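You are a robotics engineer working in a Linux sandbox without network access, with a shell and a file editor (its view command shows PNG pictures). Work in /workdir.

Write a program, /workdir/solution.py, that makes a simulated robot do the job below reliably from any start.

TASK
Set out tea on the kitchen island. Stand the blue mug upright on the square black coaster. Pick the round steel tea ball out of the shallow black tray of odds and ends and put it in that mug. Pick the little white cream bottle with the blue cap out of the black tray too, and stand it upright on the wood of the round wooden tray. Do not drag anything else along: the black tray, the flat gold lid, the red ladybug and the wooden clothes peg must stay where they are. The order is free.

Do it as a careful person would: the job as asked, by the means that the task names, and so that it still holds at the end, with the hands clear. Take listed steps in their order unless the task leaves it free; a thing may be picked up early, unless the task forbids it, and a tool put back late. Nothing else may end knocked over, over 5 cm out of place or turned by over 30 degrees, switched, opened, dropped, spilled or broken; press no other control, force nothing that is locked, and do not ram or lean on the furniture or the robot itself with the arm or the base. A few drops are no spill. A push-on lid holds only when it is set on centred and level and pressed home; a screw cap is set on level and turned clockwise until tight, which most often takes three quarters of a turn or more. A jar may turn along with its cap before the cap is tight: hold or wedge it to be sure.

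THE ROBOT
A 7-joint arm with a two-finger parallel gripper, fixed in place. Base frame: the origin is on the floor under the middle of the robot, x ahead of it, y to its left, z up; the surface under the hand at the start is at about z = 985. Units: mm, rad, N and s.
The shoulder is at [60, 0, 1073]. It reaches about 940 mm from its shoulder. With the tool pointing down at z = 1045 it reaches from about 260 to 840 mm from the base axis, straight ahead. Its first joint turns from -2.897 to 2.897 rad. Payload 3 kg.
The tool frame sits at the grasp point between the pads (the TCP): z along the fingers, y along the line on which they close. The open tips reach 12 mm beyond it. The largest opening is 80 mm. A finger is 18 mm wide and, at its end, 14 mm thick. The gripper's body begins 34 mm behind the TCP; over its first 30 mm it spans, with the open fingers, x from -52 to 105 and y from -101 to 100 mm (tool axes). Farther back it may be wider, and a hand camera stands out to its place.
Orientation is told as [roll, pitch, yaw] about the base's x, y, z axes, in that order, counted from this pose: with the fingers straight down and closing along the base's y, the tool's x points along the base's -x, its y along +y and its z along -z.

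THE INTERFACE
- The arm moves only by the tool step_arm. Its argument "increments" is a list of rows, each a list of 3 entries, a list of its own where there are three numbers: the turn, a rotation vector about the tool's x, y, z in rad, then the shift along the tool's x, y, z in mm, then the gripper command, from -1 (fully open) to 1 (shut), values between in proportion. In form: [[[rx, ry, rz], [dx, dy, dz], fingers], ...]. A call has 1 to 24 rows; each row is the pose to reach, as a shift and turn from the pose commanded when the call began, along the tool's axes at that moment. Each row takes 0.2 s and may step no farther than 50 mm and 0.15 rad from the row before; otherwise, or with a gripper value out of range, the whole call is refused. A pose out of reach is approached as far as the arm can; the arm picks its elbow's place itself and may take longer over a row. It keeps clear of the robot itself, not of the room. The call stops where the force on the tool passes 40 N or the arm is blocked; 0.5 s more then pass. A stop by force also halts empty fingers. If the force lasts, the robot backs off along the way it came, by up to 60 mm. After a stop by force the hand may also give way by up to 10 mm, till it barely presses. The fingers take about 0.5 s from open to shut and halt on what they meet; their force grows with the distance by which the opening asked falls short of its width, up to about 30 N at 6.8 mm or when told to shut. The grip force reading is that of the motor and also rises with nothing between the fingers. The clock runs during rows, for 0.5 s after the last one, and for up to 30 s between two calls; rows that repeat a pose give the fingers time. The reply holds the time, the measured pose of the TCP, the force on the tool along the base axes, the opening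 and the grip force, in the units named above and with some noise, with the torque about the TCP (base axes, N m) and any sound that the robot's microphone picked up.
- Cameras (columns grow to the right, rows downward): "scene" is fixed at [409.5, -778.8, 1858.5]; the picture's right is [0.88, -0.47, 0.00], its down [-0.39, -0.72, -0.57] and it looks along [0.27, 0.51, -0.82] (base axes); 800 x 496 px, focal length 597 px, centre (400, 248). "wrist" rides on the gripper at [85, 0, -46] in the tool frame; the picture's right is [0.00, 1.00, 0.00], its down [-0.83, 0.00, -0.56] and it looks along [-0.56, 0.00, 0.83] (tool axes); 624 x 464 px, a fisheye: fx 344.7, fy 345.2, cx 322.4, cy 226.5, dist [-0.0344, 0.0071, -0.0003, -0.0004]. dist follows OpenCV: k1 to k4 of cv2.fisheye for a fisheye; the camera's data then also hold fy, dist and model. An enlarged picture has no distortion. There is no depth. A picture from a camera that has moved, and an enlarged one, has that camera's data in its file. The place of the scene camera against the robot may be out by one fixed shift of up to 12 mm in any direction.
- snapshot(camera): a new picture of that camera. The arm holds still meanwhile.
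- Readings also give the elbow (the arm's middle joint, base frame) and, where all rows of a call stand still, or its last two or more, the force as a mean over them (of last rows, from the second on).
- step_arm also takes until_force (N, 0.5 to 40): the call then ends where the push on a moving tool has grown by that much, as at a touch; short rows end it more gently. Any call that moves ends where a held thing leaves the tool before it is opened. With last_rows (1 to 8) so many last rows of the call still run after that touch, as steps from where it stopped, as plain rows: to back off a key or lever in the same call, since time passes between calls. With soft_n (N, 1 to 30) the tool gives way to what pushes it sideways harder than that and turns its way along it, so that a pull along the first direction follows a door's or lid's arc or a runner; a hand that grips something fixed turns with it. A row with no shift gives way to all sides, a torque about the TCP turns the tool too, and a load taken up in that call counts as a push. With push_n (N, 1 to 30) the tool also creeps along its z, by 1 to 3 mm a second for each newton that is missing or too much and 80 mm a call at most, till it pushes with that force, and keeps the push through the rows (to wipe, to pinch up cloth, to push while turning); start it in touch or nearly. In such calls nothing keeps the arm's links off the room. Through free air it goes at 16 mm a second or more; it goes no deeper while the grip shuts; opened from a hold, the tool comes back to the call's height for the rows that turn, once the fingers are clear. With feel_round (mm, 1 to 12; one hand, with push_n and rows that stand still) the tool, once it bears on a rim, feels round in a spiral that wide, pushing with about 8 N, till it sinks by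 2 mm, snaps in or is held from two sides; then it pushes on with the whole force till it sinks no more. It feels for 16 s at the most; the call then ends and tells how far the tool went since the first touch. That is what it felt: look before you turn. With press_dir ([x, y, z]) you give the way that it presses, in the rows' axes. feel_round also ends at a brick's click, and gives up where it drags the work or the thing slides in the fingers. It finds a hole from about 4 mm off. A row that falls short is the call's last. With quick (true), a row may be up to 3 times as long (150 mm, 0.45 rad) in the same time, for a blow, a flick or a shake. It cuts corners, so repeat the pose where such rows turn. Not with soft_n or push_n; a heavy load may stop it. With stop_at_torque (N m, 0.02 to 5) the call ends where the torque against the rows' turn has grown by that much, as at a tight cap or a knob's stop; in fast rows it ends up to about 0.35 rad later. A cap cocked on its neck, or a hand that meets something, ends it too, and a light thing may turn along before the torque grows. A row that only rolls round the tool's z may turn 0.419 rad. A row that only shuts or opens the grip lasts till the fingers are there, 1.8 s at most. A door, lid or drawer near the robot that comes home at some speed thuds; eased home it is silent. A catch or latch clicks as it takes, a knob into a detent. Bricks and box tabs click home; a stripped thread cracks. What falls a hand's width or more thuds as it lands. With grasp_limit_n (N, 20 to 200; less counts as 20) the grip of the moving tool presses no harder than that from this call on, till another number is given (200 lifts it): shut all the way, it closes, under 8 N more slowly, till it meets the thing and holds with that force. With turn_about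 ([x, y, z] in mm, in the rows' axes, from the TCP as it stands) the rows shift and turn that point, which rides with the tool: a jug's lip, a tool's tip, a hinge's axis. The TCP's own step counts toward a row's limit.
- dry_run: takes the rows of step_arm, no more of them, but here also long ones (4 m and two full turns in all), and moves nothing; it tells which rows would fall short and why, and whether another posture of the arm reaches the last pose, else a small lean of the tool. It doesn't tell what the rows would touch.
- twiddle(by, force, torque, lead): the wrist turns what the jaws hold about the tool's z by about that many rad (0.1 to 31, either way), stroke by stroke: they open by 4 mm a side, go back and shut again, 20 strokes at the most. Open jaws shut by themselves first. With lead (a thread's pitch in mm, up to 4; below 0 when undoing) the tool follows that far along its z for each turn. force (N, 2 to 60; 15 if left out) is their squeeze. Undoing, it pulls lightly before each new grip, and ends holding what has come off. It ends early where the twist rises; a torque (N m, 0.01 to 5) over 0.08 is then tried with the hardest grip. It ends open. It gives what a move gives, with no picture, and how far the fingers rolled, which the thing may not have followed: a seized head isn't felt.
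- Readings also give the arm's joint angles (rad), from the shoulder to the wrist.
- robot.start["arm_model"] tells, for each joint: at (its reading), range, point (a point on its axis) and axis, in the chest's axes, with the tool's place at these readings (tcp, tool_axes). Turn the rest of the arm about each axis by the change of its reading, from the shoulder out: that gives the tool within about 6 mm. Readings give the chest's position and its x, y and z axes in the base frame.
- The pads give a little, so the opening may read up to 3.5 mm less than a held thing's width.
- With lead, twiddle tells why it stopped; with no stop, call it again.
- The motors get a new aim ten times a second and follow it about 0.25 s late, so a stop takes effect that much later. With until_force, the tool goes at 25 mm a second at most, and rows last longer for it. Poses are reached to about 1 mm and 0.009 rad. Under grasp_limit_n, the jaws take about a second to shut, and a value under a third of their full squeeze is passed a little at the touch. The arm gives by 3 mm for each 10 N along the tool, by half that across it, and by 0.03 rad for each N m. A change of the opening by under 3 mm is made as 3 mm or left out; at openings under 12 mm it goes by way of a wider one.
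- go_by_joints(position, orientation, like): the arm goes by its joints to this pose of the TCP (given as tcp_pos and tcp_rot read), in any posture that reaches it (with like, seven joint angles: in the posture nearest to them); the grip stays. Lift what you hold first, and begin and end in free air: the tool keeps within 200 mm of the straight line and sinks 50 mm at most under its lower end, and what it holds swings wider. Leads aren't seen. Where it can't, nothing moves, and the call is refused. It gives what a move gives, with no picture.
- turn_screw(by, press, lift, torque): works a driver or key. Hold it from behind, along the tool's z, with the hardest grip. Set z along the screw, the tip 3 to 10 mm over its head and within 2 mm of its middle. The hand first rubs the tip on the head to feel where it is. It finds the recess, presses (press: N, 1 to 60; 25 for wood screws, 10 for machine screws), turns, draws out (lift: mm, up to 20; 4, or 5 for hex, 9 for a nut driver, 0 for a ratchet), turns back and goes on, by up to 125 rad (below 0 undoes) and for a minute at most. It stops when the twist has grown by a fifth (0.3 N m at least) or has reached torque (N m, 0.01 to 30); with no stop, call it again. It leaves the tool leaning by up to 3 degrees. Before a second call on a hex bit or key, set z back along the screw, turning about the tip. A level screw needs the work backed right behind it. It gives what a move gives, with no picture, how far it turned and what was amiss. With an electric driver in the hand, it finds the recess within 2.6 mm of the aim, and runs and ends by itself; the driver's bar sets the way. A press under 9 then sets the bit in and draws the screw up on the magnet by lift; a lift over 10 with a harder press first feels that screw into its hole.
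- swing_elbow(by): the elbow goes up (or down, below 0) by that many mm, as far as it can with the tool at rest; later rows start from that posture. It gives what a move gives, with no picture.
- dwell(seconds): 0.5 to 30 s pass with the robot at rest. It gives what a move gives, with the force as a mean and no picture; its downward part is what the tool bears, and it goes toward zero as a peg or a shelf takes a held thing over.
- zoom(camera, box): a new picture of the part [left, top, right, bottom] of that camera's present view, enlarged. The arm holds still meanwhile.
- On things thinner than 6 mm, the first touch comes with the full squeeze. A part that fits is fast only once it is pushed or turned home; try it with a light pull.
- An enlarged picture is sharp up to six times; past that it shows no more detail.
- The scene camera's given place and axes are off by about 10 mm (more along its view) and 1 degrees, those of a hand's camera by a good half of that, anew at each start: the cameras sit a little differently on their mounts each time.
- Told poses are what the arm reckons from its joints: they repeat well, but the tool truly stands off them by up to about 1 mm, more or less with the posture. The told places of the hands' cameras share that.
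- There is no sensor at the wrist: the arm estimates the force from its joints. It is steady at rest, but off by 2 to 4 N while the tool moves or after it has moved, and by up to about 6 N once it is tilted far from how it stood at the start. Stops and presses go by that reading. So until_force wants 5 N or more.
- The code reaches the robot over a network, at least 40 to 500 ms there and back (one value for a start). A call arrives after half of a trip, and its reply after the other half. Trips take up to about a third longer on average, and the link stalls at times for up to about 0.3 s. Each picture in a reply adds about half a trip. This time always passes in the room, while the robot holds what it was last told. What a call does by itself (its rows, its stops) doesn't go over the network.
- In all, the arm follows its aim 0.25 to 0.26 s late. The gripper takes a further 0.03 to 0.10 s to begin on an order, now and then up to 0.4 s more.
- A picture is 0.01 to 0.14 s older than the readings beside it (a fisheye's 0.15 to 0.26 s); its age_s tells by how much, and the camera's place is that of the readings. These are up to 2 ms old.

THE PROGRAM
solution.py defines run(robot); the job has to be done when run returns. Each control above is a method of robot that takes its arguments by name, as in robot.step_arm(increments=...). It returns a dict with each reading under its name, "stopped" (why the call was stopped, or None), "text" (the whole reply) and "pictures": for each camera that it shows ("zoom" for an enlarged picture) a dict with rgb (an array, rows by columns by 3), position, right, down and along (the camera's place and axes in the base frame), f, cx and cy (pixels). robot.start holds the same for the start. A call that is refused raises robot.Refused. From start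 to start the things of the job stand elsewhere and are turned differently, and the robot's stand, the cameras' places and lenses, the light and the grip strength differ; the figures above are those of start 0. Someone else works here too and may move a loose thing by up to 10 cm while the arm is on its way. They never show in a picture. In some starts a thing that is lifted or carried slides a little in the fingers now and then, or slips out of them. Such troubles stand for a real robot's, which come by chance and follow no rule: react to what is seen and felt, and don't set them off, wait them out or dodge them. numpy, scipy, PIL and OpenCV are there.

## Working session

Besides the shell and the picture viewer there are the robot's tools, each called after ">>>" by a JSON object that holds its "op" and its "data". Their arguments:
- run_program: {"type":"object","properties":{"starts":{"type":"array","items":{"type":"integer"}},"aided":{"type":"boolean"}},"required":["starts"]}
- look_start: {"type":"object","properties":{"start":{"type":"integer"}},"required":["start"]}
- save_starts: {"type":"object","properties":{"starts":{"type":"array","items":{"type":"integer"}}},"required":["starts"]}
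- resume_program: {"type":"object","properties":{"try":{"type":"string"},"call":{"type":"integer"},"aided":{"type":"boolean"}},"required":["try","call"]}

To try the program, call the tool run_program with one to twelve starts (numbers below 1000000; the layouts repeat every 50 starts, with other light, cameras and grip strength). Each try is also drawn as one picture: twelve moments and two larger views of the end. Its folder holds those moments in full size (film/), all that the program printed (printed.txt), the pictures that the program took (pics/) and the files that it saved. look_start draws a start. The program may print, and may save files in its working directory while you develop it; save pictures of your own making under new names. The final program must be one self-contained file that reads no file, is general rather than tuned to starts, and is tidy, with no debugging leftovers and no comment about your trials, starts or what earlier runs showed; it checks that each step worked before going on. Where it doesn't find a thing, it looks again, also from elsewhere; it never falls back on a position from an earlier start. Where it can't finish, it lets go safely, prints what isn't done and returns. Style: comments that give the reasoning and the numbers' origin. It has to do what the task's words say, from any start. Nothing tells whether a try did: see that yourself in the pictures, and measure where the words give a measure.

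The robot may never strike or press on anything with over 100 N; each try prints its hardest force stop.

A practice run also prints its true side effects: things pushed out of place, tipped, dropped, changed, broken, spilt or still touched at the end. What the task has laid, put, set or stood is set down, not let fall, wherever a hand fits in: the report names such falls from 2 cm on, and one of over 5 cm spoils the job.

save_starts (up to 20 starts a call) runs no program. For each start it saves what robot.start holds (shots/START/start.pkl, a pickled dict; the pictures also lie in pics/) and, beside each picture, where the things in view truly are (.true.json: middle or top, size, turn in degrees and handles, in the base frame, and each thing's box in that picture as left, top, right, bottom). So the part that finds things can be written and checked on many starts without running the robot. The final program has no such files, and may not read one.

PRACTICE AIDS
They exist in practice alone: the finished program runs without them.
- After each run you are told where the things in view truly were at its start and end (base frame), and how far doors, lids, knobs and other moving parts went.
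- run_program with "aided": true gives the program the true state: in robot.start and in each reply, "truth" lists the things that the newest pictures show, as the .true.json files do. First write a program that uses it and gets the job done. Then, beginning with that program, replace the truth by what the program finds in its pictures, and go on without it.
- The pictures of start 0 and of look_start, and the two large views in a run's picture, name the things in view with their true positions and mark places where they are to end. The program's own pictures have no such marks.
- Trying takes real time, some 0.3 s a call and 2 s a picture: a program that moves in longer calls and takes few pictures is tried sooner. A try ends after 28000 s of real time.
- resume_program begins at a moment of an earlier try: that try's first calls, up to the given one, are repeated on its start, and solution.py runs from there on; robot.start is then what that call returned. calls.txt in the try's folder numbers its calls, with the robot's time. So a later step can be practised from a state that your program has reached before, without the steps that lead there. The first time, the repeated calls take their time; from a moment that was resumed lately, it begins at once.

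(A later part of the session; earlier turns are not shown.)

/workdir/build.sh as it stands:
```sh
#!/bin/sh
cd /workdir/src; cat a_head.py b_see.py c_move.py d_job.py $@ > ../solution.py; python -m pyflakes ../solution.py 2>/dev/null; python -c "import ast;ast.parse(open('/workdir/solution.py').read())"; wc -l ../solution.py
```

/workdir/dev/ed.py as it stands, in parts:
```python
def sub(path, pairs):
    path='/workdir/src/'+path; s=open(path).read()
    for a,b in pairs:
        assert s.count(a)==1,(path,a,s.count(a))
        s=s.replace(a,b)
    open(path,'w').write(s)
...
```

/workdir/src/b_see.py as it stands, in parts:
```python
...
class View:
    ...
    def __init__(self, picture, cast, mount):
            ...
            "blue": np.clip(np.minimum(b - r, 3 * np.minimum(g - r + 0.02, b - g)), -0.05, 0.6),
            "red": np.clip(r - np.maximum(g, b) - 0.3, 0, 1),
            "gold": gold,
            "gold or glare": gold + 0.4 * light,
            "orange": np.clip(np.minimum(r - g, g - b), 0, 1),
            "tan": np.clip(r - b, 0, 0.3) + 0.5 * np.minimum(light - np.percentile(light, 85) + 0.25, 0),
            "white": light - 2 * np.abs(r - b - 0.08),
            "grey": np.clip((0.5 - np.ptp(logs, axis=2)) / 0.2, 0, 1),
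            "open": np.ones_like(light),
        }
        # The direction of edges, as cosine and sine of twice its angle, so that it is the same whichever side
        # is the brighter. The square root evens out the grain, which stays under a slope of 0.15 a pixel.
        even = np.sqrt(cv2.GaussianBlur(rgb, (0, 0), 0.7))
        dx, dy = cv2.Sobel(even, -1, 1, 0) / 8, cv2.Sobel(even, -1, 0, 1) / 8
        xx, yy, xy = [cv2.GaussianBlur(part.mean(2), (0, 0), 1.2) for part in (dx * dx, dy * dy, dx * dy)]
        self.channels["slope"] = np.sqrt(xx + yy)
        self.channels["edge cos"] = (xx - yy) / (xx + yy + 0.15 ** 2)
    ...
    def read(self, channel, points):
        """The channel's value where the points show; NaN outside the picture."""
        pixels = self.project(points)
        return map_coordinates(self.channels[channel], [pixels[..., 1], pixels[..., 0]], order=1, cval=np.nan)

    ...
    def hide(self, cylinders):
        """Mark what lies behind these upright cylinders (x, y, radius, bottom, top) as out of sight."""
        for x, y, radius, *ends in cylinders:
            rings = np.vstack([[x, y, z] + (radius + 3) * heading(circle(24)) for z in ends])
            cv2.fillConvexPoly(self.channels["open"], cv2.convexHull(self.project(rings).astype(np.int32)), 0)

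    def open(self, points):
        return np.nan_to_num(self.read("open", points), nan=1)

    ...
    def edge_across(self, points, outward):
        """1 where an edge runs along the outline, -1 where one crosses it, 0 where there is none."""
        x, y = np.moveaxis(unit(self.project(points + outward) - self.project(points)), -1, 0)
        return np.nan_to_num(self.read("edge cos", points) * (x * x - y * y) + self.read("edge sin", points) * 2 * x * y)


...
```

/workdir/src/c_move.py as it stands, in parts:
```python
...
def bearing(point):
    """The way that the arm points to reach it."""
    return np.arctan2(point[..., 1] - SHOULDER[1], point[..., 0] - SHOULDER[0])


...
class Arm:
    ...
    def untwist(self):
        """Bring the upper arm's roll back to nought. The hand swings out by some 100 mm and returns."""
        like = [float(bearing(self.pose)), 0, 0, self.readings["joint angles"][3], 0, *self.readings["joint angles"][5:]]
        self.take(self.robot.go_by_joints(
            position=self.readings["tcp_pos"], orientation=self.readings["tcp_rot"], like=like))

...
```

```bash
cd /workdir; cat src/d_job.py
```

```text
# ---------------------------------------------------------------------------------------------- the job

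FLOWER_TOP = WOOD + 330
ALOFT = np.r_[SHOULDER[:2], FLOWER_TOP + 90]        # over the shoulder, at a height where the hand meets nothing
CAP_GRIP = BOTTLE_HEIGHT - 17       # low on the cap, with the tips beside the neck, so that a slide loses nothing
CAP_OPENING = 56                    # 20 mm to spare on each side of the cap
BALL_GRIP = 7       # the TCP above the ball's middle: the tips pass its equator by 5 mm and stay over the floor
LIFT, HOVER = 42, 30                # the black tray's wall is 21 mm high, the coaster 8
SKIM = 20           # the mug's height over what it crosses: less than the fingers reach into it
RIM_OPENING = 26    # 11 mm to spare on each side of the mug's wall


def mug_balls(mug):
    """Balls that cover the mug, for keeping it clear of things while it is carried."""
    rings = [np.c_[mug[:3] + (MUG_RADIUS - r) * heading(circle(8)) + z * UP, np.full(8, r + 1)]
             for z, r in ((8, 8), (35, 16), (72, 16))]
    return np.vstack(rings + [np.r_[mug[:3] + 65 * heading(mug[3]) + z * UP, 16] for z in (37, 67)])


def bottle_balls(bottle):
    """They reach 5 mm under its foot; with the usual margin, that leaves room for a slide of 20 mm."""
    return np.array([[*(bottle[:3] + z * UP), BOTTLE_RADIUS] for z in (BOTTLE_RADIUS - 5, 33, 54, 75)])


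def rim_grip(foot, yaw, lean, side):
    """Poses that pinch the mug's wall, with the mug on the hand's right (side 1) or left (side -1).

    The mug's weight levers against the pinch, so the fingers reach in as deep as they can: to 4 mm short of
    where the gripper's body meets the rim, which a leaning hand does sooner.
    """
    depth = np.interp(abs(lean), np.radians([0, 20, 34, 52]), [28, 23, 16, 5])
    wall = foot[..., :3] + (MUG_RADIUS - 2) * side * heading(yaw + np.pi / 2) - 3 * np.sin(lean) * heading(yaw)
    return pose_at(wall + (MUG_HEIGHT - depth) * UP, yaw, lean)


def carried(place, grip, pose):
    """Where an upright thing that was gripped at its place is once the hand has gone on to `pose`."""
    foot = pose[:3] + tool_axes(pose) @ tool_axes(grip).T @ (place[:3] - grip[:3])
    return np.r_[foot, place[3] + pose[5] - grip[5]]


def room_to_grip(poses, lift, obstacles, opening):
    """The least margin at the poses, with the thing lifted, and with the hand backed off."""
    stages = poses, shifted(poses, lift * UP), backed_off(poses)
    return np.min([room(stage, obstacles, fingers(opening)) for stage in stages], 0)


class Job:
    def __init__(self, robot):
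        self.robot, self.arm = robot, Arm(robot)
        self.mount = np.zeros(6)
        self.casts = [colour_cast(robot.start["pictures"]["wrist"]["rgb"])]
        self.at = {}                # the places of the things, as last seen
        self.vase_doubt = 90.0      # how far off a first sight of the vase, with no calibration, may be
        self.held = None            # the name of the thing in the fingers
        self.load = NOTHING         # its balls in the tool frame
        self.origin = None          # the pose and the opening with which it was picked up
        self.ball_rides = False     # whether the ball has gone into the mug, and so goes where that goes
        self.regrips_left = 3       # so that a misread picture can't keep the mug from its place for good

    # What is known of the room.

    def level(self, points):
        """The height of what a thing would stand on at points [x, y]."""
        z = np.full(len(points), ISLAND)
        if "tray" in self.at:
            z[self.inside("tray", TRAY_SIZE, points)] = TRAY_FLOOR
        if "wood" in self.at:
            z[apart(points, self.at["wood"]) < WOOD_RADIUS] = WOOD
        return z

    def level_or_coaster(self, points):
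        z = self.level(points)
        if "coaster" in self.at:
            z[self.inside("coaster", COASTER_SIDE, points)] = self.at["coaster"][2] + COASTER_THICKNESS
        return z

    def inside(self, name, size, points):
        place = self.at[name]
        own_axes = heading(place[3] + np.array([0, np.pi / 2]))[:, :2]
        return (np.abs((points[:, :2] - place[:2]) @ own_axes.T) < size / 2).all(1)

    def standing_things(self, *but):
        """Upright cylinders (x, y, radius, bottom, top) round everything tall."""
        doubt = self.vase_doubt
        shapes = {"vase": [(0, 40 + doubt, 0, 182), (0, 60 + doubt, 182, 219), (0, 85 + doubt, 209, 330)],
                  "candle": [(0, 46, 0, 96)],
                  "bottle": [(0, BOTTLE_RADIUS, 0, BOTTLE_HEIGHT)],
                  "mug": [(0, MUG_RADIUS, 0, MUG_HEIGHT), (55, 12, 0, 82), (70, 12, 0, 82)]}
        return [(*(place[:3] + out * heading(place[3]))[:2], radius, place[2] + bottom, place[2] + top)
                for name, place in self.at.items() if name not in but
                for out, radius, bottom, top in shapes.get(name, [])]

    def obstacles(self, *but):
        flat = [(0, 0, 3000, 0, ISLAND)]
        if "wood" in self.at:
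            flat.append((*self.at["wood"][:2], WOOD_RADIUS, 0, WOOD))
        if "coaster" in self.at:
            coaster = self.at["coaster"]
            flat.append((*coaster[:2], COASTER_SIDE / np.sqrt(2), 0, coaster[2] + COASTER_THICKNESS))
        if "tray" in self.at and "tray" not in but:
            tray = self.at["tray"]
            flat += [(*(tray[:3] + out * heading(tray[3]))[:2], 85, 0, TRAY_RIM) for out in (-55, 0, 55)]
        if "vase" not in self.at:       # the flowers may be anywhere that the hand could meet them
            flat.append((*(SHOULDER[:2] + 1000 * unit(self.arm.pose[:2] - SHOULDER[:2])), 700, 0, FLOWER_TOP))
        return flat + self.standing_things(*but)

    def low_things(self):
        """What the finger tips could meet in the black tray: its floor, its walls and the ladybug's dome."""
        tray = self.at["tray"]
        half = TRAY_SIZE / 2 + 2
        wall = [(x, y) for x in np.linspace(-half[0], half[0], 55) for y in (-half[1], half[1])]
        wall += [(x, y) for x in (-half[0], half[0]) for y in np.linspace(-half[1], half[1], 32)]
        low = [(*(tray[:3] + x * heading(tray[3]) + y * heading(tray[3] + np.pi / 2))[:2], 4, 0, TRAY_RIM + 1)
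               for x, y in wall]
        low.append((*tray[:2], 125, 0, TRAY_FLOOR))
        if "ladybug" in self.at:
            low += [(*self.at["ladybug"][:2], r, 0, TRAY_FLOOR + z) for r, z in ((22, 9), (16, 15), (9, 19))]
        return low

    # Going and looking.

    def burden(self):
        return np.vstack([fingers(self.arm.opening), self.load])

    def travel(self, *goals):
        """Go to the first of the goals to which there is a way, mending the arm's posture first where need be."""
        if self.arm.is_twisted() and not self.held:
            with suppress(Trouble, self.robot.Refused):
                self.withdraw()
                self.arm.untwist()
        self.go(*goals)

    def go(self, *goals):
        for goal in goals:
            way = route(self.arm.pose, goal, self.obstacles(self.held), self.burden(), self.held in ("bottle", "mug"))
            if way is not None:
                return self.arm.move(*way, step=30 if self.held == "mug" else 42)
        raise Stuck("no free way for the arm")

    def withdraw(self):
        """Take the hand well clear of everything."""
        bearings, yaws = combinations(np.linspace(-1.4, 1.4, 15), YAWS)
        poses = pose_at(ALOFT + 400 * heading(bearings), yaws)
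        worth = np.minimum(room(poses, self.obstacles()), 100) - 0.05 * length(self.arm.pose, poses)
        self.go(poses[worth.argmax()])

    def turning(self, poses):
        return np.abs(poses[:, 5] - self.arm.pose[5])

    def snapshot(self):
        picture = self.robot.snapshot(camera="wrist")["pictures"]["wrist"]
        if len(self.casts) < 7:         # from the survey's wide views; close ones are filled by one colour
            self.casts.append(colour_cast(picture["rgb"]))
        return View(picture, np.median(self.casts, 0), self.mount)

    def look_at(self, point, distance, yaw=None, slant=0.0, but=()):
        """A picture of the point from that distance, `slant` off the vertical and with the hand near `yaw`.

        The picture is free of the fingers from 0 to 45 degrees off the tool's axis; the point goes near the
        middle of that. Room for the arm and a clear line of sight come before the wishes.
        """
        yaws, leans, dips, distances = combinations(
            YAWS, np.radians(np.arange(-30, 41, 10)), np.radians([18, 28]), distance * np.array([1, 1.3]))
        axes = tool_axes(pose_at(point, yaws, leans))
        sight = np.cos(dips)[:, None] * axes[:, :, 2] - np.sin(dips)[:, None] * axes[:, :, 0]
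        poses = pose_at(point - distances[:, None] * sight - axes @ CAMERA, yaws, leans)
        margin = room(poses, self.obstacles(self.held), self.burden())
        share = np.linspace(0.2, 1, 9)
        cone = point - (distances[:, None] * share)[..., None] * sight[:, None]
        blocked = np.maximum(-clearance(cone, 50 * (1 - share), self.standing_things(*but)), 0)
        cost = (40 * np.abs(np.arccos(np.minimum(-sight[:, 2], 1)) - slant) + 25 * (distances / distance - 1)
                + (3 * self.turning(poses) if yaw is None else 25 * np.abs(wrap(yaws - yaw)))
                + 0.7 * blocked - np.minimum(margin, 30))
        order = np.argsort(cost)
        self.travel(*poses[order[margin[order] >= 12][:50:10]])
        return self.snapshot()

    def middle(self, name):
        return self.at[name][:3] + LOOKS[name].height * UP

    def note(self, views, name, near, radius, level):
        """Keep the thing's place if it is found."""
        place = find(views, name, near, radius, level)
        if place is not None:
            self.at[name] = place
        return place is not None

    def sight(self, view, name, radius, enough=None):
        """Search near the thing's last place and note the new one; gives how far it lies off, or None."""
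        last, level = self.at[name], self.level_or_coaster
        if name == "coaster":       # the mug may stand on it
            level = self.level
            view.hide(self.standing_things("vase"))
        place = find([view], name, last, radius, level, enough)
        if place is None:
            return None
        if name == "mug":
            place[3] = last[3]
        self.at[name] = place
        return apart(place, last)

    def locate(self, name):
        """Look at a thing from close above; where it isn't, look from ever farther off and from other sides."""
        last = self.at[name]
        for misses in range(7):
            if misses:
                view = self.look_at(self.middle(name), 220 + 40 * misses, self.arm.pose[5] + 2, 0.3, but=[name])
                if self.sight(view, name, 130 + 70 * misses) is None:
                    continue
            for _ in range(2):      # only a sight from straight above is exact
                view = self.look_at(self.middle(name), 210, but=[name])
                off = self.sight(view, name, 130)
                if off is None:
                    break
                if off < 25:
                    return view
            self.at[name] = last
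        raise Stuck(f"the {name} is not to be seen")

    def locate_mug(self):
        views = [self.locate("mug")]
        while (direction := handle_direction(views, self.at["mug"])) is None:
            if len(views) == 4:
                raise Stuck("the mug's handle is not to be seen")
            views.append(self.look_at(self.middle("mug"), 250, self.arm.pose[5] + 2, 0.4, but=["mug"]))
        self.at["mug"][3] = direction
        return views[0]

    def confirm(self, name):
        """A last look from where the hand is: someone may have moved the thing meanwhile.

        The view is not the best, so a poor match will do if it is at the right place. Along the line of sight
        that place is told some three times less well than across it.
        """
        view, last, middle = self.snapshot(), self.at[name], self.middle(name)
        seen = self.sight(view, name, 30, 0.65 * LOOKS[name].enough) is not None
        shift, sight = self.middle(name) - middle, unit(middle - view.eye)
        if not seen or np.linalg.norm(shift - 2 / 3 * dot(shift, sight) * sight) > 8:     # what the fingers can spare
            raise Trouble(f"the {name} is no longer where it was")
        self.at[name] = last        # the look from above was the more exact one

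    # The survey.

    def sweep(self):
        """Pictures from above the flowers, to either side in turn; that also takes the arm out of the scene's way."""
        ahead = bearing(np.array(self.robot.start["tcp_pos"]))
        for turn in np.clip(ahead + np.array([0, 0.6, -0.6, 1.2, -1.2]), -1.6, 1.6):        # short of the mast
            with suppress(Trouble):
                self.travel(pose_at(ALOFT + 400 * heading(turn), turn))
            yield [self.robot.snapshot(camera=camera)["pictures"][camera] for camera in ("wrist", "scene")]

    def find_roughly(self, first_pictures):
        """Find the lid (for the black tray), the vase (for the wooden one) and the mug, in uncalibrated pictures.

        The room's clutter can match by up to 0.7, so the search goes on till each has been seen clearly better.
        """
        levels = {"lid": TRAY_FLOOR, "vase": WOOD, "mug": ISLAND}
        sights, unsure = dict.fromkeys(levels, Sight(0, None)), levels
        for pictures in chain([first_pictures], self.sweep()):
            views = [View(picture, colour_cast(picture["rgb"]), np.zeros(6)) for picture in pictures]
            for name in unsure:
                if (sight := clearest(views, name, SHOULDER, 1100, levels[name])).score > sights[name].score:
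                    sights[name] = sight
            if not (unsure := [name for name in levels if sights[name].score < 0.76]):
                break
        if missing := [name for name in levels if sights[name].place is None]:
            raise Trouble(f"not to be seen: {', '.join(missing)}")
        self.at.update({name: sight.place for name, sight in sights.items()})

    def survey_black_tray(self):
        """Look at it from four sides, calibrate the hand camera on its things, and measure the tray.

        The tray is known to be round the lid, so its best match counts even if it is poor, as before calibration.
        """
        ahead = bearing(self.middle("lid"))
        views = [self.look_at(self.middle("lid"), 340, ahead - np.pi / 2)]
        lid = find(views, "lid", self.at["lid"], 120, TRAY_FLOOR, 0.5)
        tray = None if lid is None else find(views, "tray", lid, 100, ISLAND, 0.15)
        if tray is None:
            raise Trouble("the black tray is not where it seemed to be")
        for quarter, slant in enumerate((0.4, 0.1, 0.4)):
            views.append(self.look_at(tray[:3] + 50 * UP, 250, ahead + quarter * np.pi / 2, slant))
        marks = {"lid": lid,
< truncated lines 285-354 >
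....width < 2:
            raise Trouble(f"the {self.held} slipped out of the fingers")

    def set_down(self, pose, opening):
        """Lower the held thing until it stands, as it may have slid in the fingers, and let go."""
        self.check_hold()
        if not self.arm.feel(shifted(pose, -14 * UP), 7 if self.held == "mug" else 5):
            raise Trouble(f"nothing bears the {self.held} here")
        self.let_go(opening)

    def let_go(self, opening):
        self.arm.grip(opening)
        self.held, self.load = None, NOTHING
        self.arm.move(backed_off(self.arm.pose), step=15)

    def rise(self, z):
        """Go up to that height, drawing the arm in as far as its reach calls for."""
        if z > self.arm.pose[2]:
            inward = unit((SHOULDER - self.arm.pose[:3]) * [1, 1, 0])
            above = shifted(self.arm.pose, (z - self.arm.pose[2]) * UP)
            poses = np.array([shifted(above, back * inward) for back in range(0, 200, 10)])
            self.arm.move(poses[np.argmax(arm_shape(poses)[2] > 4)], step=20)

    def recover(self):
        """After trouble: put back what is still held, note where a lost thing fell, and get the hand clear."""
        if self.held and self.arm.grip(0) > 2:
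            grip, opening = self.origin
            with suppress(Trouble):         # with no way back, it is set down right here
                self.travel(shifted(grip, LIFT * UP))
            with suppress(Trouble):
                self.arm.feel(shifted(self.arm.pose, (grip[2] - 14 - self.arm.pose[2]) * UP), 6)
            self.note_load()
            with suppress(Trouble):
                self.let_go(opening)
        elif self.held:
            self.note_load()
        self.held, self.load = None, NOTHING
        with suppress(Trouble):
            self.rise(min(self.arm.pose[2] + 50, WOOD + BOTTLE_HEIGHT + 40))

    def note_load(self):
        self.at[self.held][:2] = riding(self.load, self.arm.pose[None])[0].mean(0)[:2]

    def first_carriable(self, name, plans, balls):
        """The best of the plans (worth, grip, pose to set down at) along which the thing can be carried."""
        for _, pick, put in sorted(plans, key=lambda plan: -plan[0]):
            load = np.vstack([fingers(0), in_hand(balls, pick)])
            if route(shifted(pick, LIFT * UP), shifted(put, HOVER * UP), self.obstacles(name), load, True):
                return pick, put
        raise Stuck(f"no way to bring the {name} to its place")

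    # The bottle.

    def bottle_is_set(self):
        self.locate("bottle")
        bottle = self.at["bottle"]
        on_wood = apart(bottle, self.at["wood"]) < WOOD_RADIUS - BOTTLE_RADIUS
        return on_wood and not self.inside("coaster", COASTER_SIDE + 2 * BOTTLE_RADIUS, bottle[None])[0]

    def free_spots(self):
        """Spots on the bare wood for the bottle, and their worth: well inside, and out of the mug's way."""
        spots = patch(self.at["wood"], WOOD_RADIUS - BOTTLE_RADIUS - 18, 10)
        spots = spots[apart(spots, self.at["coaster"]) > COASTER_SIDE / np.sqrt(2) + BOTTLE_RADIUS + 15]
        feet = np.c_[spots, np.full(len(spots), WOOD)]
        gaps = clearance(feet[:, None] + 40 * UP, BOTTLE_RADIUS, self.standing_things("bottle"))
        feet, gaps = feet[gaps > 15], gaps[gaps > 15]
        worth = 0.2 * np.minimum(gaps, 40) - 0.4 * np.maximum(apart(feet, self.at["wood"]), 100)
        with suppress(Stuck):
            pick, put = self.plan_mug("bottle")
            path = rows_through([shifted(pick, 60 * UP), shifted(put, SKIM * UP), put, backed_off(put)], 30)
            balls = np.vstack([HAND, in_hand(mug_balls(self.at["mug"]), pick)])
            for index, (x, y, _) in enumerate(feet):
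                gap = clearance(riding(balls, path), balls[:, 3], [(x, y, BOTTLE_RADIUS, 0, WOOD + BOTTLE_HEIGHT)])
                worth[index] += 0.6 * min(gap.min(), 35)
        return feet, worth

    def plan_bottle(self):
        """The grip on the cap and the pose for setting down. They share one lean, so the bottle stays upright."""
        obstacles, (feet, comfort) = self.obstacles("bottle"), self.free_spots()
        spot, yaws = combinations(np.arange(len(feet)), YAWS[::2])
        plans = []
        for lean in np.radians([0, 12, 24, 35, 45, 55, 65]):
            picks = pose_at(self.at["bottle"][:3] + CAP_GRIP * UP, YAWS, lean)
            puts = pose_at(feet[spot] + CAP_GRIP * UP, yaws, lean)
            pick_room, put_room = (room_to_grip(poses, LIFT, obstacles, CAP_OPENING) for poses in (picks, puts))
            # Turning takes time, and the bottle is safest when it is not long in the air.
            worth = (np.minimum(pick_room, 30)[:, None] + np.minimum(put_room, 30) - 100 * (put_room < 10)
                     + comfort[spot] - 25 * lean - 4 * np.abs(picks[:, None, 5] - puts[:, 5]))
            i, j = np.unravel_index(worth.argmax(), worth.shape)
            if min(pick_room[i], put_room[j]) > 5:
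                plans.append((worth[i, j], picks[i], puts[j]))
        return self.first_carriable("bottle", plans, bottle_balls(self.at["bottle"]))

    def set_bottle(self):
        pick, put = self.plan_bottle()
        self.arm.opening = CAP_OPENING
        self.travel(shifted(pick, 50 * UP))
        self.confirm("bottle")
        self.pick_up("bottle", pick, (12, 24), bottle_balls(self.at["bottle"]))
        self.travel(shifted(put, HOVER * UP))
        self.set_down(put, 46)
        self.at["bottle"] = np.r_[put[:2], WOOD, 0]

    # The tea ball.

    def ball_is_in(self):
        view, mug = self.locate_mug(), self.at["mug"]
        if self.ball_rides or apart(self.at["ball"], mug) < MUG_RADIUS:
            self.at["ball"][:2] = mug[:2]
            self.ball_rides = holds_ball(view, mug) or holds_ball(
                self.look_at(self.middle("mug"), 210, self.arm.pose[5] + 2, but=["mug"]), mug)
        if not self.ball_rides:
            self.locate("ball")
            self.ball_rides = apart(self.at["ball"], mug) < MUG_RADIUS
        return self.ball_rides

    def plan_ball(self):
        """The grip on the ball and the opening to come with. In a corner, a roll lifts one tip over the wall."""
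        overs, ease = self.over_mug()
        centre, obstacles, low = self.middle("ball"), self.obstacles("tray"), self.low_things()
        yaws, leans, rolls = combinations(YAWS, np.radians([0, 18, 34]), np.radians([0, -20, 20]))
        poses = pose_at(centre, yaws, leans, rolls)
        poses = shifted(poses, -BALL_GRIP * tool_axes(poses)[:, :, 2])
        margin = np.minimum(room(poses, obstacles), room(backed_off(poses), obstacles))
        onward = np.max(ease - 8 * np.abs(poses[:, None, 5] - overs[:, 5]), 1)      # little turning with the ball
        plans = []
        for opening in (56, 51, 47):        # the flange is 43 mm across
            tips = clearance(riding(fingers(opening), poses), fingers(opening)[:, 3], low + obstacles)
            worth = (6 * np.minimum(tips, 7) + 1.2 * opening + np.minimum(margin, 25) - 100 * (margin < 5)
                     + onward - 20 * leans - 25 * np.abs(rolls))
            i = worth.argmax()
            if margin[i] >= 5 and tips[i] > -2:
                plans.append((worth[i], poses[i], opening))
        if not plans:
            raise Stuck("no way to get the fingers round the ball")
        return max(plans, key=lambda plan: plan[0])[1:]

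    def over_mug(self):
        """Poses that hold the ball 20 mm clear over the mug's mouth, and their worth: upright is best."""
        yaws, leans = combinations(YAWS, np.radians(np.arange(0, 46, 5)))
        poses = pose_at(self.middle("mug") + (BALL_RADIUS + 20) * UP, yaws, leans)
        poses = shifted(poses, -(BALL_GRIP + 1) * tool_axes(poses)[:, :, 2])
        margin = np.minimum(room(poses, self.obstacles()), room(shifted(poses, -55 * UP), self.obstacles("mug")))
        if margin.max() < 5:
            raise Stuck("no way to reach over the mug")
        return poses[margin >= 5], (np.minimum(margin, 20) - 50 * leans)[margin >= 5]

    def put_ball_in(self):
        pick, self.arm.opening = self.plan_ball()
        self.travel(shifted(pick, -55 * tool_axes(pick)[:, 2]))
        self.confirm("ball")
        self.pick_up("ball", pick, (32, 45), np.array([[*self.middle("ball"), BALL_RADIUS + 2]]))
        for _ in range(4):      # the mug may have been moved meanwhile; the ball hides a part of its rim
            overs, ease = self.over_mug()
            self.travel(over := overs[np.argmax(ease - 8 * self.turning(overs))])
            off = self.sight(self.snapshot(), "mug", 40, 0.45)
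            if off is not None and off < 8:
                break
            self.locate_mug()
        else:
            raise Trouble("the mug does not stay put")
        self.check_hold()
        # The fingers fit into the mouth up to their knuckles; from there the ball has to be let go.
        if self.arm.feel(shifted(over, -66 * UP), 5):
            self.arm.move(shifted(self.arm.pose, 2 * UP))
        self.check_hold()
        if self.arm.pose[2] > self.middle("mug")[2] + 20:
            raise Trouble("the ball does not go into the mug")
        for opening in (45, 50, 56):        # no wider than it takes, or the fingers push on the mug
            self.arm.grip(opening)
            if self.arm.grip(26) < 31:
                break
        self.held, self.load, self.ball_rides = None, NOTHING, True
        self.arm.move(over, step=15)

    # The mug.

    def mug_is_set(self):
        if apart(self.at["mug"], self.at["coaster"]) > 2 * MUG_RADIUS:
            return False
        self.locate("mug")
        for turn in (0, 1.5, 1.5):      # under the mug only about one side of the coaster shows
            view = self.look_at(self.middle("coaster"), 280, self.arm.pose[5] + turn, 0.6, but=["mug"])
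            if self.sight(view, "coaster", 90, 0.45) is not None:
                break
        else:
            self.locate("coaster")
        return apart(self.at["mug"], self.at["coaster"]) < 8        # its whole foot, 74 mm across, is on it

    def plan_mug(self, *but):
        """The grip on the rim and the pose for setting down. They share lean and side, but not the yaw."""
        mug, obstacles = self.at["mug"], self.obstacles("mug", *but)
        goal = self.at["coaster"][:3] + COASTER_THICKNESS * UP
        handle_there = goal + 70 * heading(mug[3] + YAWS - YAWS[:, None]) + 50 * UP     # [pick's yaw, put's yaw]
        handle_room = clearance(handle_there[:, :, None], 12, self.standing_things("mug", *but))
        plans = []
        for side, lean in zip(*combinations([1, -1], np.radians([0, 10, 20, 27, 34, 40, 46, 52, -10, -20, -30]))):
            # Held by one side of its rim, the mug hangs with its foot some 3 mm toward that side.
            picks = rim_grip(mug, YAWS, lean, side)
            puts = rim_grip(goal - 3 * side * heading(YAWS + np.pi / 2), YAWS, lean, side)
            pick_room = room_to_grip(picks, LIFT, obstacles, RIM_OPENING)
            put_room = room_to_grip(puts, SKIM, obstacles, RIM_OPENING)
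            # The outer finger needs a good 30 degrees between itself and the handle.
            pick_room = np.minimum(pick_room, 100 * (np.abs(wrap(YAWS + side * np.pi / 2 - mug[3])) - 0.55))
            margin = np.minimum(np.minimum(pick_room[:, None], put_room), handle_room)
            # Once there is ample room, the least lean is best, as it gives the deepest grip.
            spare = np.minimum(pick_room, 50)[:, None] + np.minimum(put_room, 50)
            worth = (np.minimum(margin, AMPLE_ROOM) + 0.03 * spare - 35 * lean ** 2
                     - 1.5 * np.abs(picks[:, None, 5] - puts[:, 5]))
            i, j = np.unravel_index(worth.argmax(), worth.shape)
            if margin[i, j] > 2:
                plans.append((worth[i, j], picks[i], puts[j]))
        return self.first_carriable("mug", plans, mug_balls(mug))

    def skim_to_wood(self, put):
        """Carry the mug low over the island to the edge of the wooden tray, where there is such a way.

        Should it slide on the way, it then comes to stand before it is out of the fingers.
        """
        obstacles, stops = self.obstacles("mug"), around(np.r_[put[:2], self.arm.pose[2], put[3:]], 200, 10)
        margins = room(stops, obstacles, self.burden())
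        stop = stops[np.argmin(apart(stops, put) - 20 * np.minimum(margins, AMPLE_ROOM))]
        if way := level_route(self.arm.pose, stop, obstacles, self.burden()):
            self.arm.move(*way, step=30)

    def set_mug(self):
        if apart(self.at["mug"], self.at["coaster"]) > 2 * MUG_RADIUS:
            self.locate("coaster")
        self.locate_mug()
        mug, (pick, put) = self.at["mug"], self.plan_mug()
        self.arm.opening = RIM_OPENING
        self.travel(backed_off(pick))
        self.confirm("mug")
        self.pick_up("mug", pick, (2, 11), mug_balls(mug), SKIM)
        if mug[2] == ISLAND:
            self.skim_to_wood(put)
        self.check_hold()
        if self.regrips_left and sag(self.snapshot(), carried(mug, pick, self.arm.pose)) > 6:   # under 4 if well held
            print("The mug has slid in the fingers; taking it anew.")
            self.regrips_left -= 1
            put = np.r_[self.arm.pose[:2], pick[2], self.arm.pose[3:]]
        else:
            self.travel(shifted(put, SKIM * UP))
        self.set_down(put, RIM_OPENING)
        self.at["mug"] = carried(mug, pick, put)

    # The whole.

    def achieve(self, is_done, act):
        """Look, and act until a look shows the step done. A slip or a moved thing only costs another try."""
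        for _ in range(12):
            try:
                if is_done():
                    return True
                act()
            except (Trouble, self.robot.Refused) as trouble:
                print(f"Trouble: {trouble}")
                self.recover()
                if isinstance(trouble, Stuck):
                    break
        return False


def run(robot):
    job = Job(robot)
    steps = {"the bottle on the wooden tray": (job.bottle_is_set, job.set_bottle),
             "the tea ball in the mug": (job.ball_is_in, job.put_ball_in),
             "the mug on the coaster": (job.mug_is_set, job.set_mug)}
    done = dict.fromkeys(steps, False)
    try:
        job.survey()
        # A later round checks that all still holds, and takes up what had no way before the others were done.
        for later in (False, True, True):
            for what, (is_done, act) in steps.items():
                done[what] = job.achieve(is_done, act)
            if later and all(done.values()):
                break
    except (Trouble, robot.Refused) as trouble:
        print(f"Stopping: {trouble}")
    with suppress(Trouble, robot.Refused):
        if job.held:
            job.recover()
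        job.withdraw()
    undone = [what for what in steps if not done[what]]
    print(f"Not done: {'; '.join(undone)}." if undone else "Tea is set out.")
```

```bash
cd /workdir; sed -n 280,358p src/d_job.py; awk 'length>120{print FILENAME": "FNR": "length}' src/a_head.py src/b_see.py src/c_move.py src/d_job.py
```

```text
        if tray is None:
            raise Trouble("the black tray is not where it seemed to be")
        for quarter, slant in enumerate((0.4, 0.1, 0.4)):
            views.append(self.look_at(tray[:3] + 50 * UP, 250, ahead + quarter * np.pi / 2, slant))
        marks = {"lid": lid,
                 "bottle": clearest(views, "bottle", tray, 130, TRAY_FLOOR).place,
                 "flange": clearest(views, "flange", tray, 110, TRAY_FLOOR).place,
                 "mug": clearest(views, "mug", self.at["mug"], 80, ISLAND).place}
        marks = {name: place for name, place in marks.items() if place is not None}
        calibrate(views, marks)
        if not self.note(views, "tray", lid, 100, ISLAND):
            raise Trouble("the black tray is not to be seen")
        self.note(views, "ladybug", self.at["tray"], 110, TRAY_FLOOR)
        middle = np.r_[self.at["tray"][:2], TRAY_FLOOR, 0]      # where to begin looking for what was missed so far
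        self.at.update(bottle=marks.get("bottle", middle), ball=marks.get("flange", middle.copy()))

    def survey_wooden_tray(self):
        """Measure the wooden tray and what is on it, adding views from other sides until all has been seen.

        The first view is from far and low, as the hand may not come near the flowers before the vase is known,
        and from above they hide it.
        """
        views, yaw = [], None
        for _ in range(7):
            if self.vase_doubt:
                views.append(self.look_at(self.middle("vase"), 430, yaw, 0.9, but=["vase"]))
            else:
                views.append(self.look_at(self.at.get("wood", self.at["vase"])[:3] + 40 * UP, 340, yaw, 0.45))
            yaw = self.arm.pose[5] + 1.3
            if not self.note(views, "vase", self.at["vase"], 40 + self.vase_doubt, WOOD):
                if len(views) == 3:
                    break
                continue
            self.vase_doubt = 0.0
            if not self.note(views, "wood", self.at["vase"], WOOD_RADIUS - 30, ISLAND):
                continue
            self.note(views, "candle", self.at["wood"], WOOD_RADIUS - 30, WOOD)
            self.note(views[-1:], "coaster", self.at["wood"], WOOD_RADIUS + 100, self.level)
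            if len(views) >= 3 and {"candle", "coaster"} <= self.at.keys():
                return
        if missing := {"wood", "coaster"} - self.at.keys():
            raise Trouble(f"not to be seen: {', '.join(sorted(missing))}")

    def survey(self):
        pictures = self.robot.start["pictures"].values()
        for tries_left in (2, 1, 0):
            try:
                self.find_roughly(pictures)
                self.survey_black_tray()
                self.survey_wooden_tray()
                self.locate_mug()
                return
            except Trouble as trouble:
                if not tries_left:
                    raise
                print(f"Surveying again: {trouble}")
                self.at, self.vase_doubt, pictures = {}, 90.0, []
                self.rise(FLOWER_TOP + 60)

    # Taking and leaving.

    def pick_up(self, name, grip, widths, load, lift=LIFT):
        """From just above `grip`: reach down, shut the fingers, check the width that they hold, and lift."""
        opening = self.arm.opening
        if self.arm.feel(grip, 8) and np.linalg.norm((self.arm.pose - grip)[:3]) > 4:
            raise Trouble(f"the fingers met something on their way to the {name}")
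        if not widths[0] < self.arm.grip(0) < widths[1]:
            self.arm.grip(opening)
            raise Trouble(f"the fingers did not close on the {name}")
        self.held, self.load, self.origin = name, in_hand(load, grip), (grip, opening)
        self.arm.move(shifted(grip, lift * UP), step=12)
        self.check_hold()

    def check_hold(self):
        if self.arm.width < 2:
            raise Trouble(f"the {self.held} slipped out of the fingers")

    def set_down(self, pose, opening):
        """Lower the held thing until it stands, as it may have slid in the fingers, and let go."""
src/b_see.py: 104: 121
src/c_move.py: 224: 121
```

```bash
cd /workdir/dev; python - <<'EOF'
from ed import sub
sub('../src/b_see.py', [("""        return np.nan_to_num(self.read("edge cos", points) * (x * x - y * y) + self.read("edge sin", points) * 2 * x * y)
""", """        cos, sin = self.read("edge cos", points), self.read("edge sin", points)
        return np.nan_to_num(cos * (x * x - y * y) + sin * 2 * x * y)
""")])
sub('../src/c_move.py', [("""        like = [float(bearing(self.pose)), 0, 0, self.readings["joint angles"][3], 0, *self.readings["joint angles"][5:]]
""", """        joints = self.readings["joint angles"]
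        like = [float(bearing(self.pose)), 0, 0, joints[3], 0, *joints[5:]]
""")])
EOF
cat ed.py; cd ..; ./build.sh; awk 'length>120{print FILENAME": "FNR": "length}' solution.py; grep -n -i -E "truth|open\(|pickle|debug|start [0-9]|trial|aided" solution.py; cd dev; OMP_NUM_THREADS=1 timeout 500 python sim.py 0 10 | tail -5
```

```text
def sub(path, pairs):
    path='/workdir/src/'+path; s=open(path).read()
    for a,b in pairs:
        assert s.count(a)==1,(path,a,s.count(a))
        s=s.replace(a,b)
    open(path,'w').write(s)
def cut(path,a,b,new):
    path='/workdir/src/'+path; s=open(path).read(); i=s.index(a); j=s.index(b,i) if b else len(s); open(path,'w').write(s[:i]+new+s[j:])
1308 ../solution.py
173:    def open(self, points):
280:    in_sight = view.open(points)
298:    clarity = np.clip(top / look.contrast - 0.2, 0, 1) * view.open(points)
6 ok yaw 41 d co 610 mug 606 vz 1396 turn 0 bl 0 r 112 broom 30 bturn 0 ol 0 ml 20 mroom 32 skim 387 left 122 top 60 path 9118 cpu 8.2
7 ok yaw -4 d co 577 mug 585 vz 1380 turn 0 bl 0 r 108 broom 29 bturn 0 ol 0 ml 20 mroom 32 skim 339 left 121 top 60 path 8113 cpu 7.8
8 ok yaw 41 d co 648 mug 639 vz 1396 turn 0 bl 0 r 130 broom 32 bturn 0 ol 0 ml 10 mroom 28 skim 550 left 139 top 60 path 9319 cpu 7.4
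9 ok yaw 41 d co 582 mug 882 vz 1396 turn 0 bl 0 r 130 broom 32 bturn 0 ol 40 ml 34 mroom 37 skim 601 left 121 top 60 path 11434 cpu 8.2
10 of 10
```

```bash
cd /workdir; sed -i 's/def open(self, points)/def in_sight(self, points)/; s/view\.open(points)/view.in_sight(points)/g; s/"open": np.ones_like/"in sight": np.ones_like/; s/self.channels\["open"\]/self.channels["in sight"]/; s/self.read("open", points)/self.read("in sight", points)/' src/b_see.py; grep -n '"open"\|\.open\|in.sight' src/*.py; ./build.sh; awk 'length>120{print FILENAME": "FNR": "length}' solution.py
```

```text
src/b_see.py:48:            "in sight": np.ones_like(light),
src/b_see.py:89:            cv2.fillConvexPoly(self.channels["in sight"], cv2.convexHull(self.project(rings).astype(np.int32)), 0)
src/b_see.py:91:    def in_sight(self, points):
src/b_see.py:92:        return np.nan_to_num(self.read("in sight", points), nan=1)
src/b_see.py:198:    in_sight = view.in_sight(points)
src/b_see.py:199:    fit = (fits * in_sight).mean(-1) / np.maximum(in_sight.mean(-1), 0.42)
src/b_see.py:216:    clarity = np.clip(top / look.contrast - 0.2, 0, 1) * view.in_sight(points)
src/b_see.py:299:            raise Trouble("too few things in sight to calibrate the hand camera")
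src/c_move.py:186:        self.opening = 80.0
src/c_move.py:201:            grip = 1 - self.opening / 40
src/c_move.py:250:        self.opening = opening
src/d_job.py:124:        return np.vstack([fingers(self.arm.opening), self.load])
src/d_job.py:269:        self.at.update({name: sight.place for name, sight in sights.items()})
src/d_job.py:343:        opening = self.arm.opening
src/d_job.py:449:        self.arm.opening = CAP_OPENING
src/d_job.py:502:        pick, self.arm.opening = self.plan_ball()
src/d_job.py:584:        self.arm.opening = RIM_OPENING
src/x1.py:25:        pick = best[1]; job.arm.opening = 26
src/x2.py:17:        pick = rim_grip(mug, yaw, lean, side); arm.opening = 26; log = "H %d" % H
src/x4.py:15:            pick, job.arm.opening = job.plan_ball()
src/x4.py:18:            print('XB picked', n, np.degrees(pick[3:]).round(), job.arm.opening, job.arm.width)
1308 ../solution.py
```

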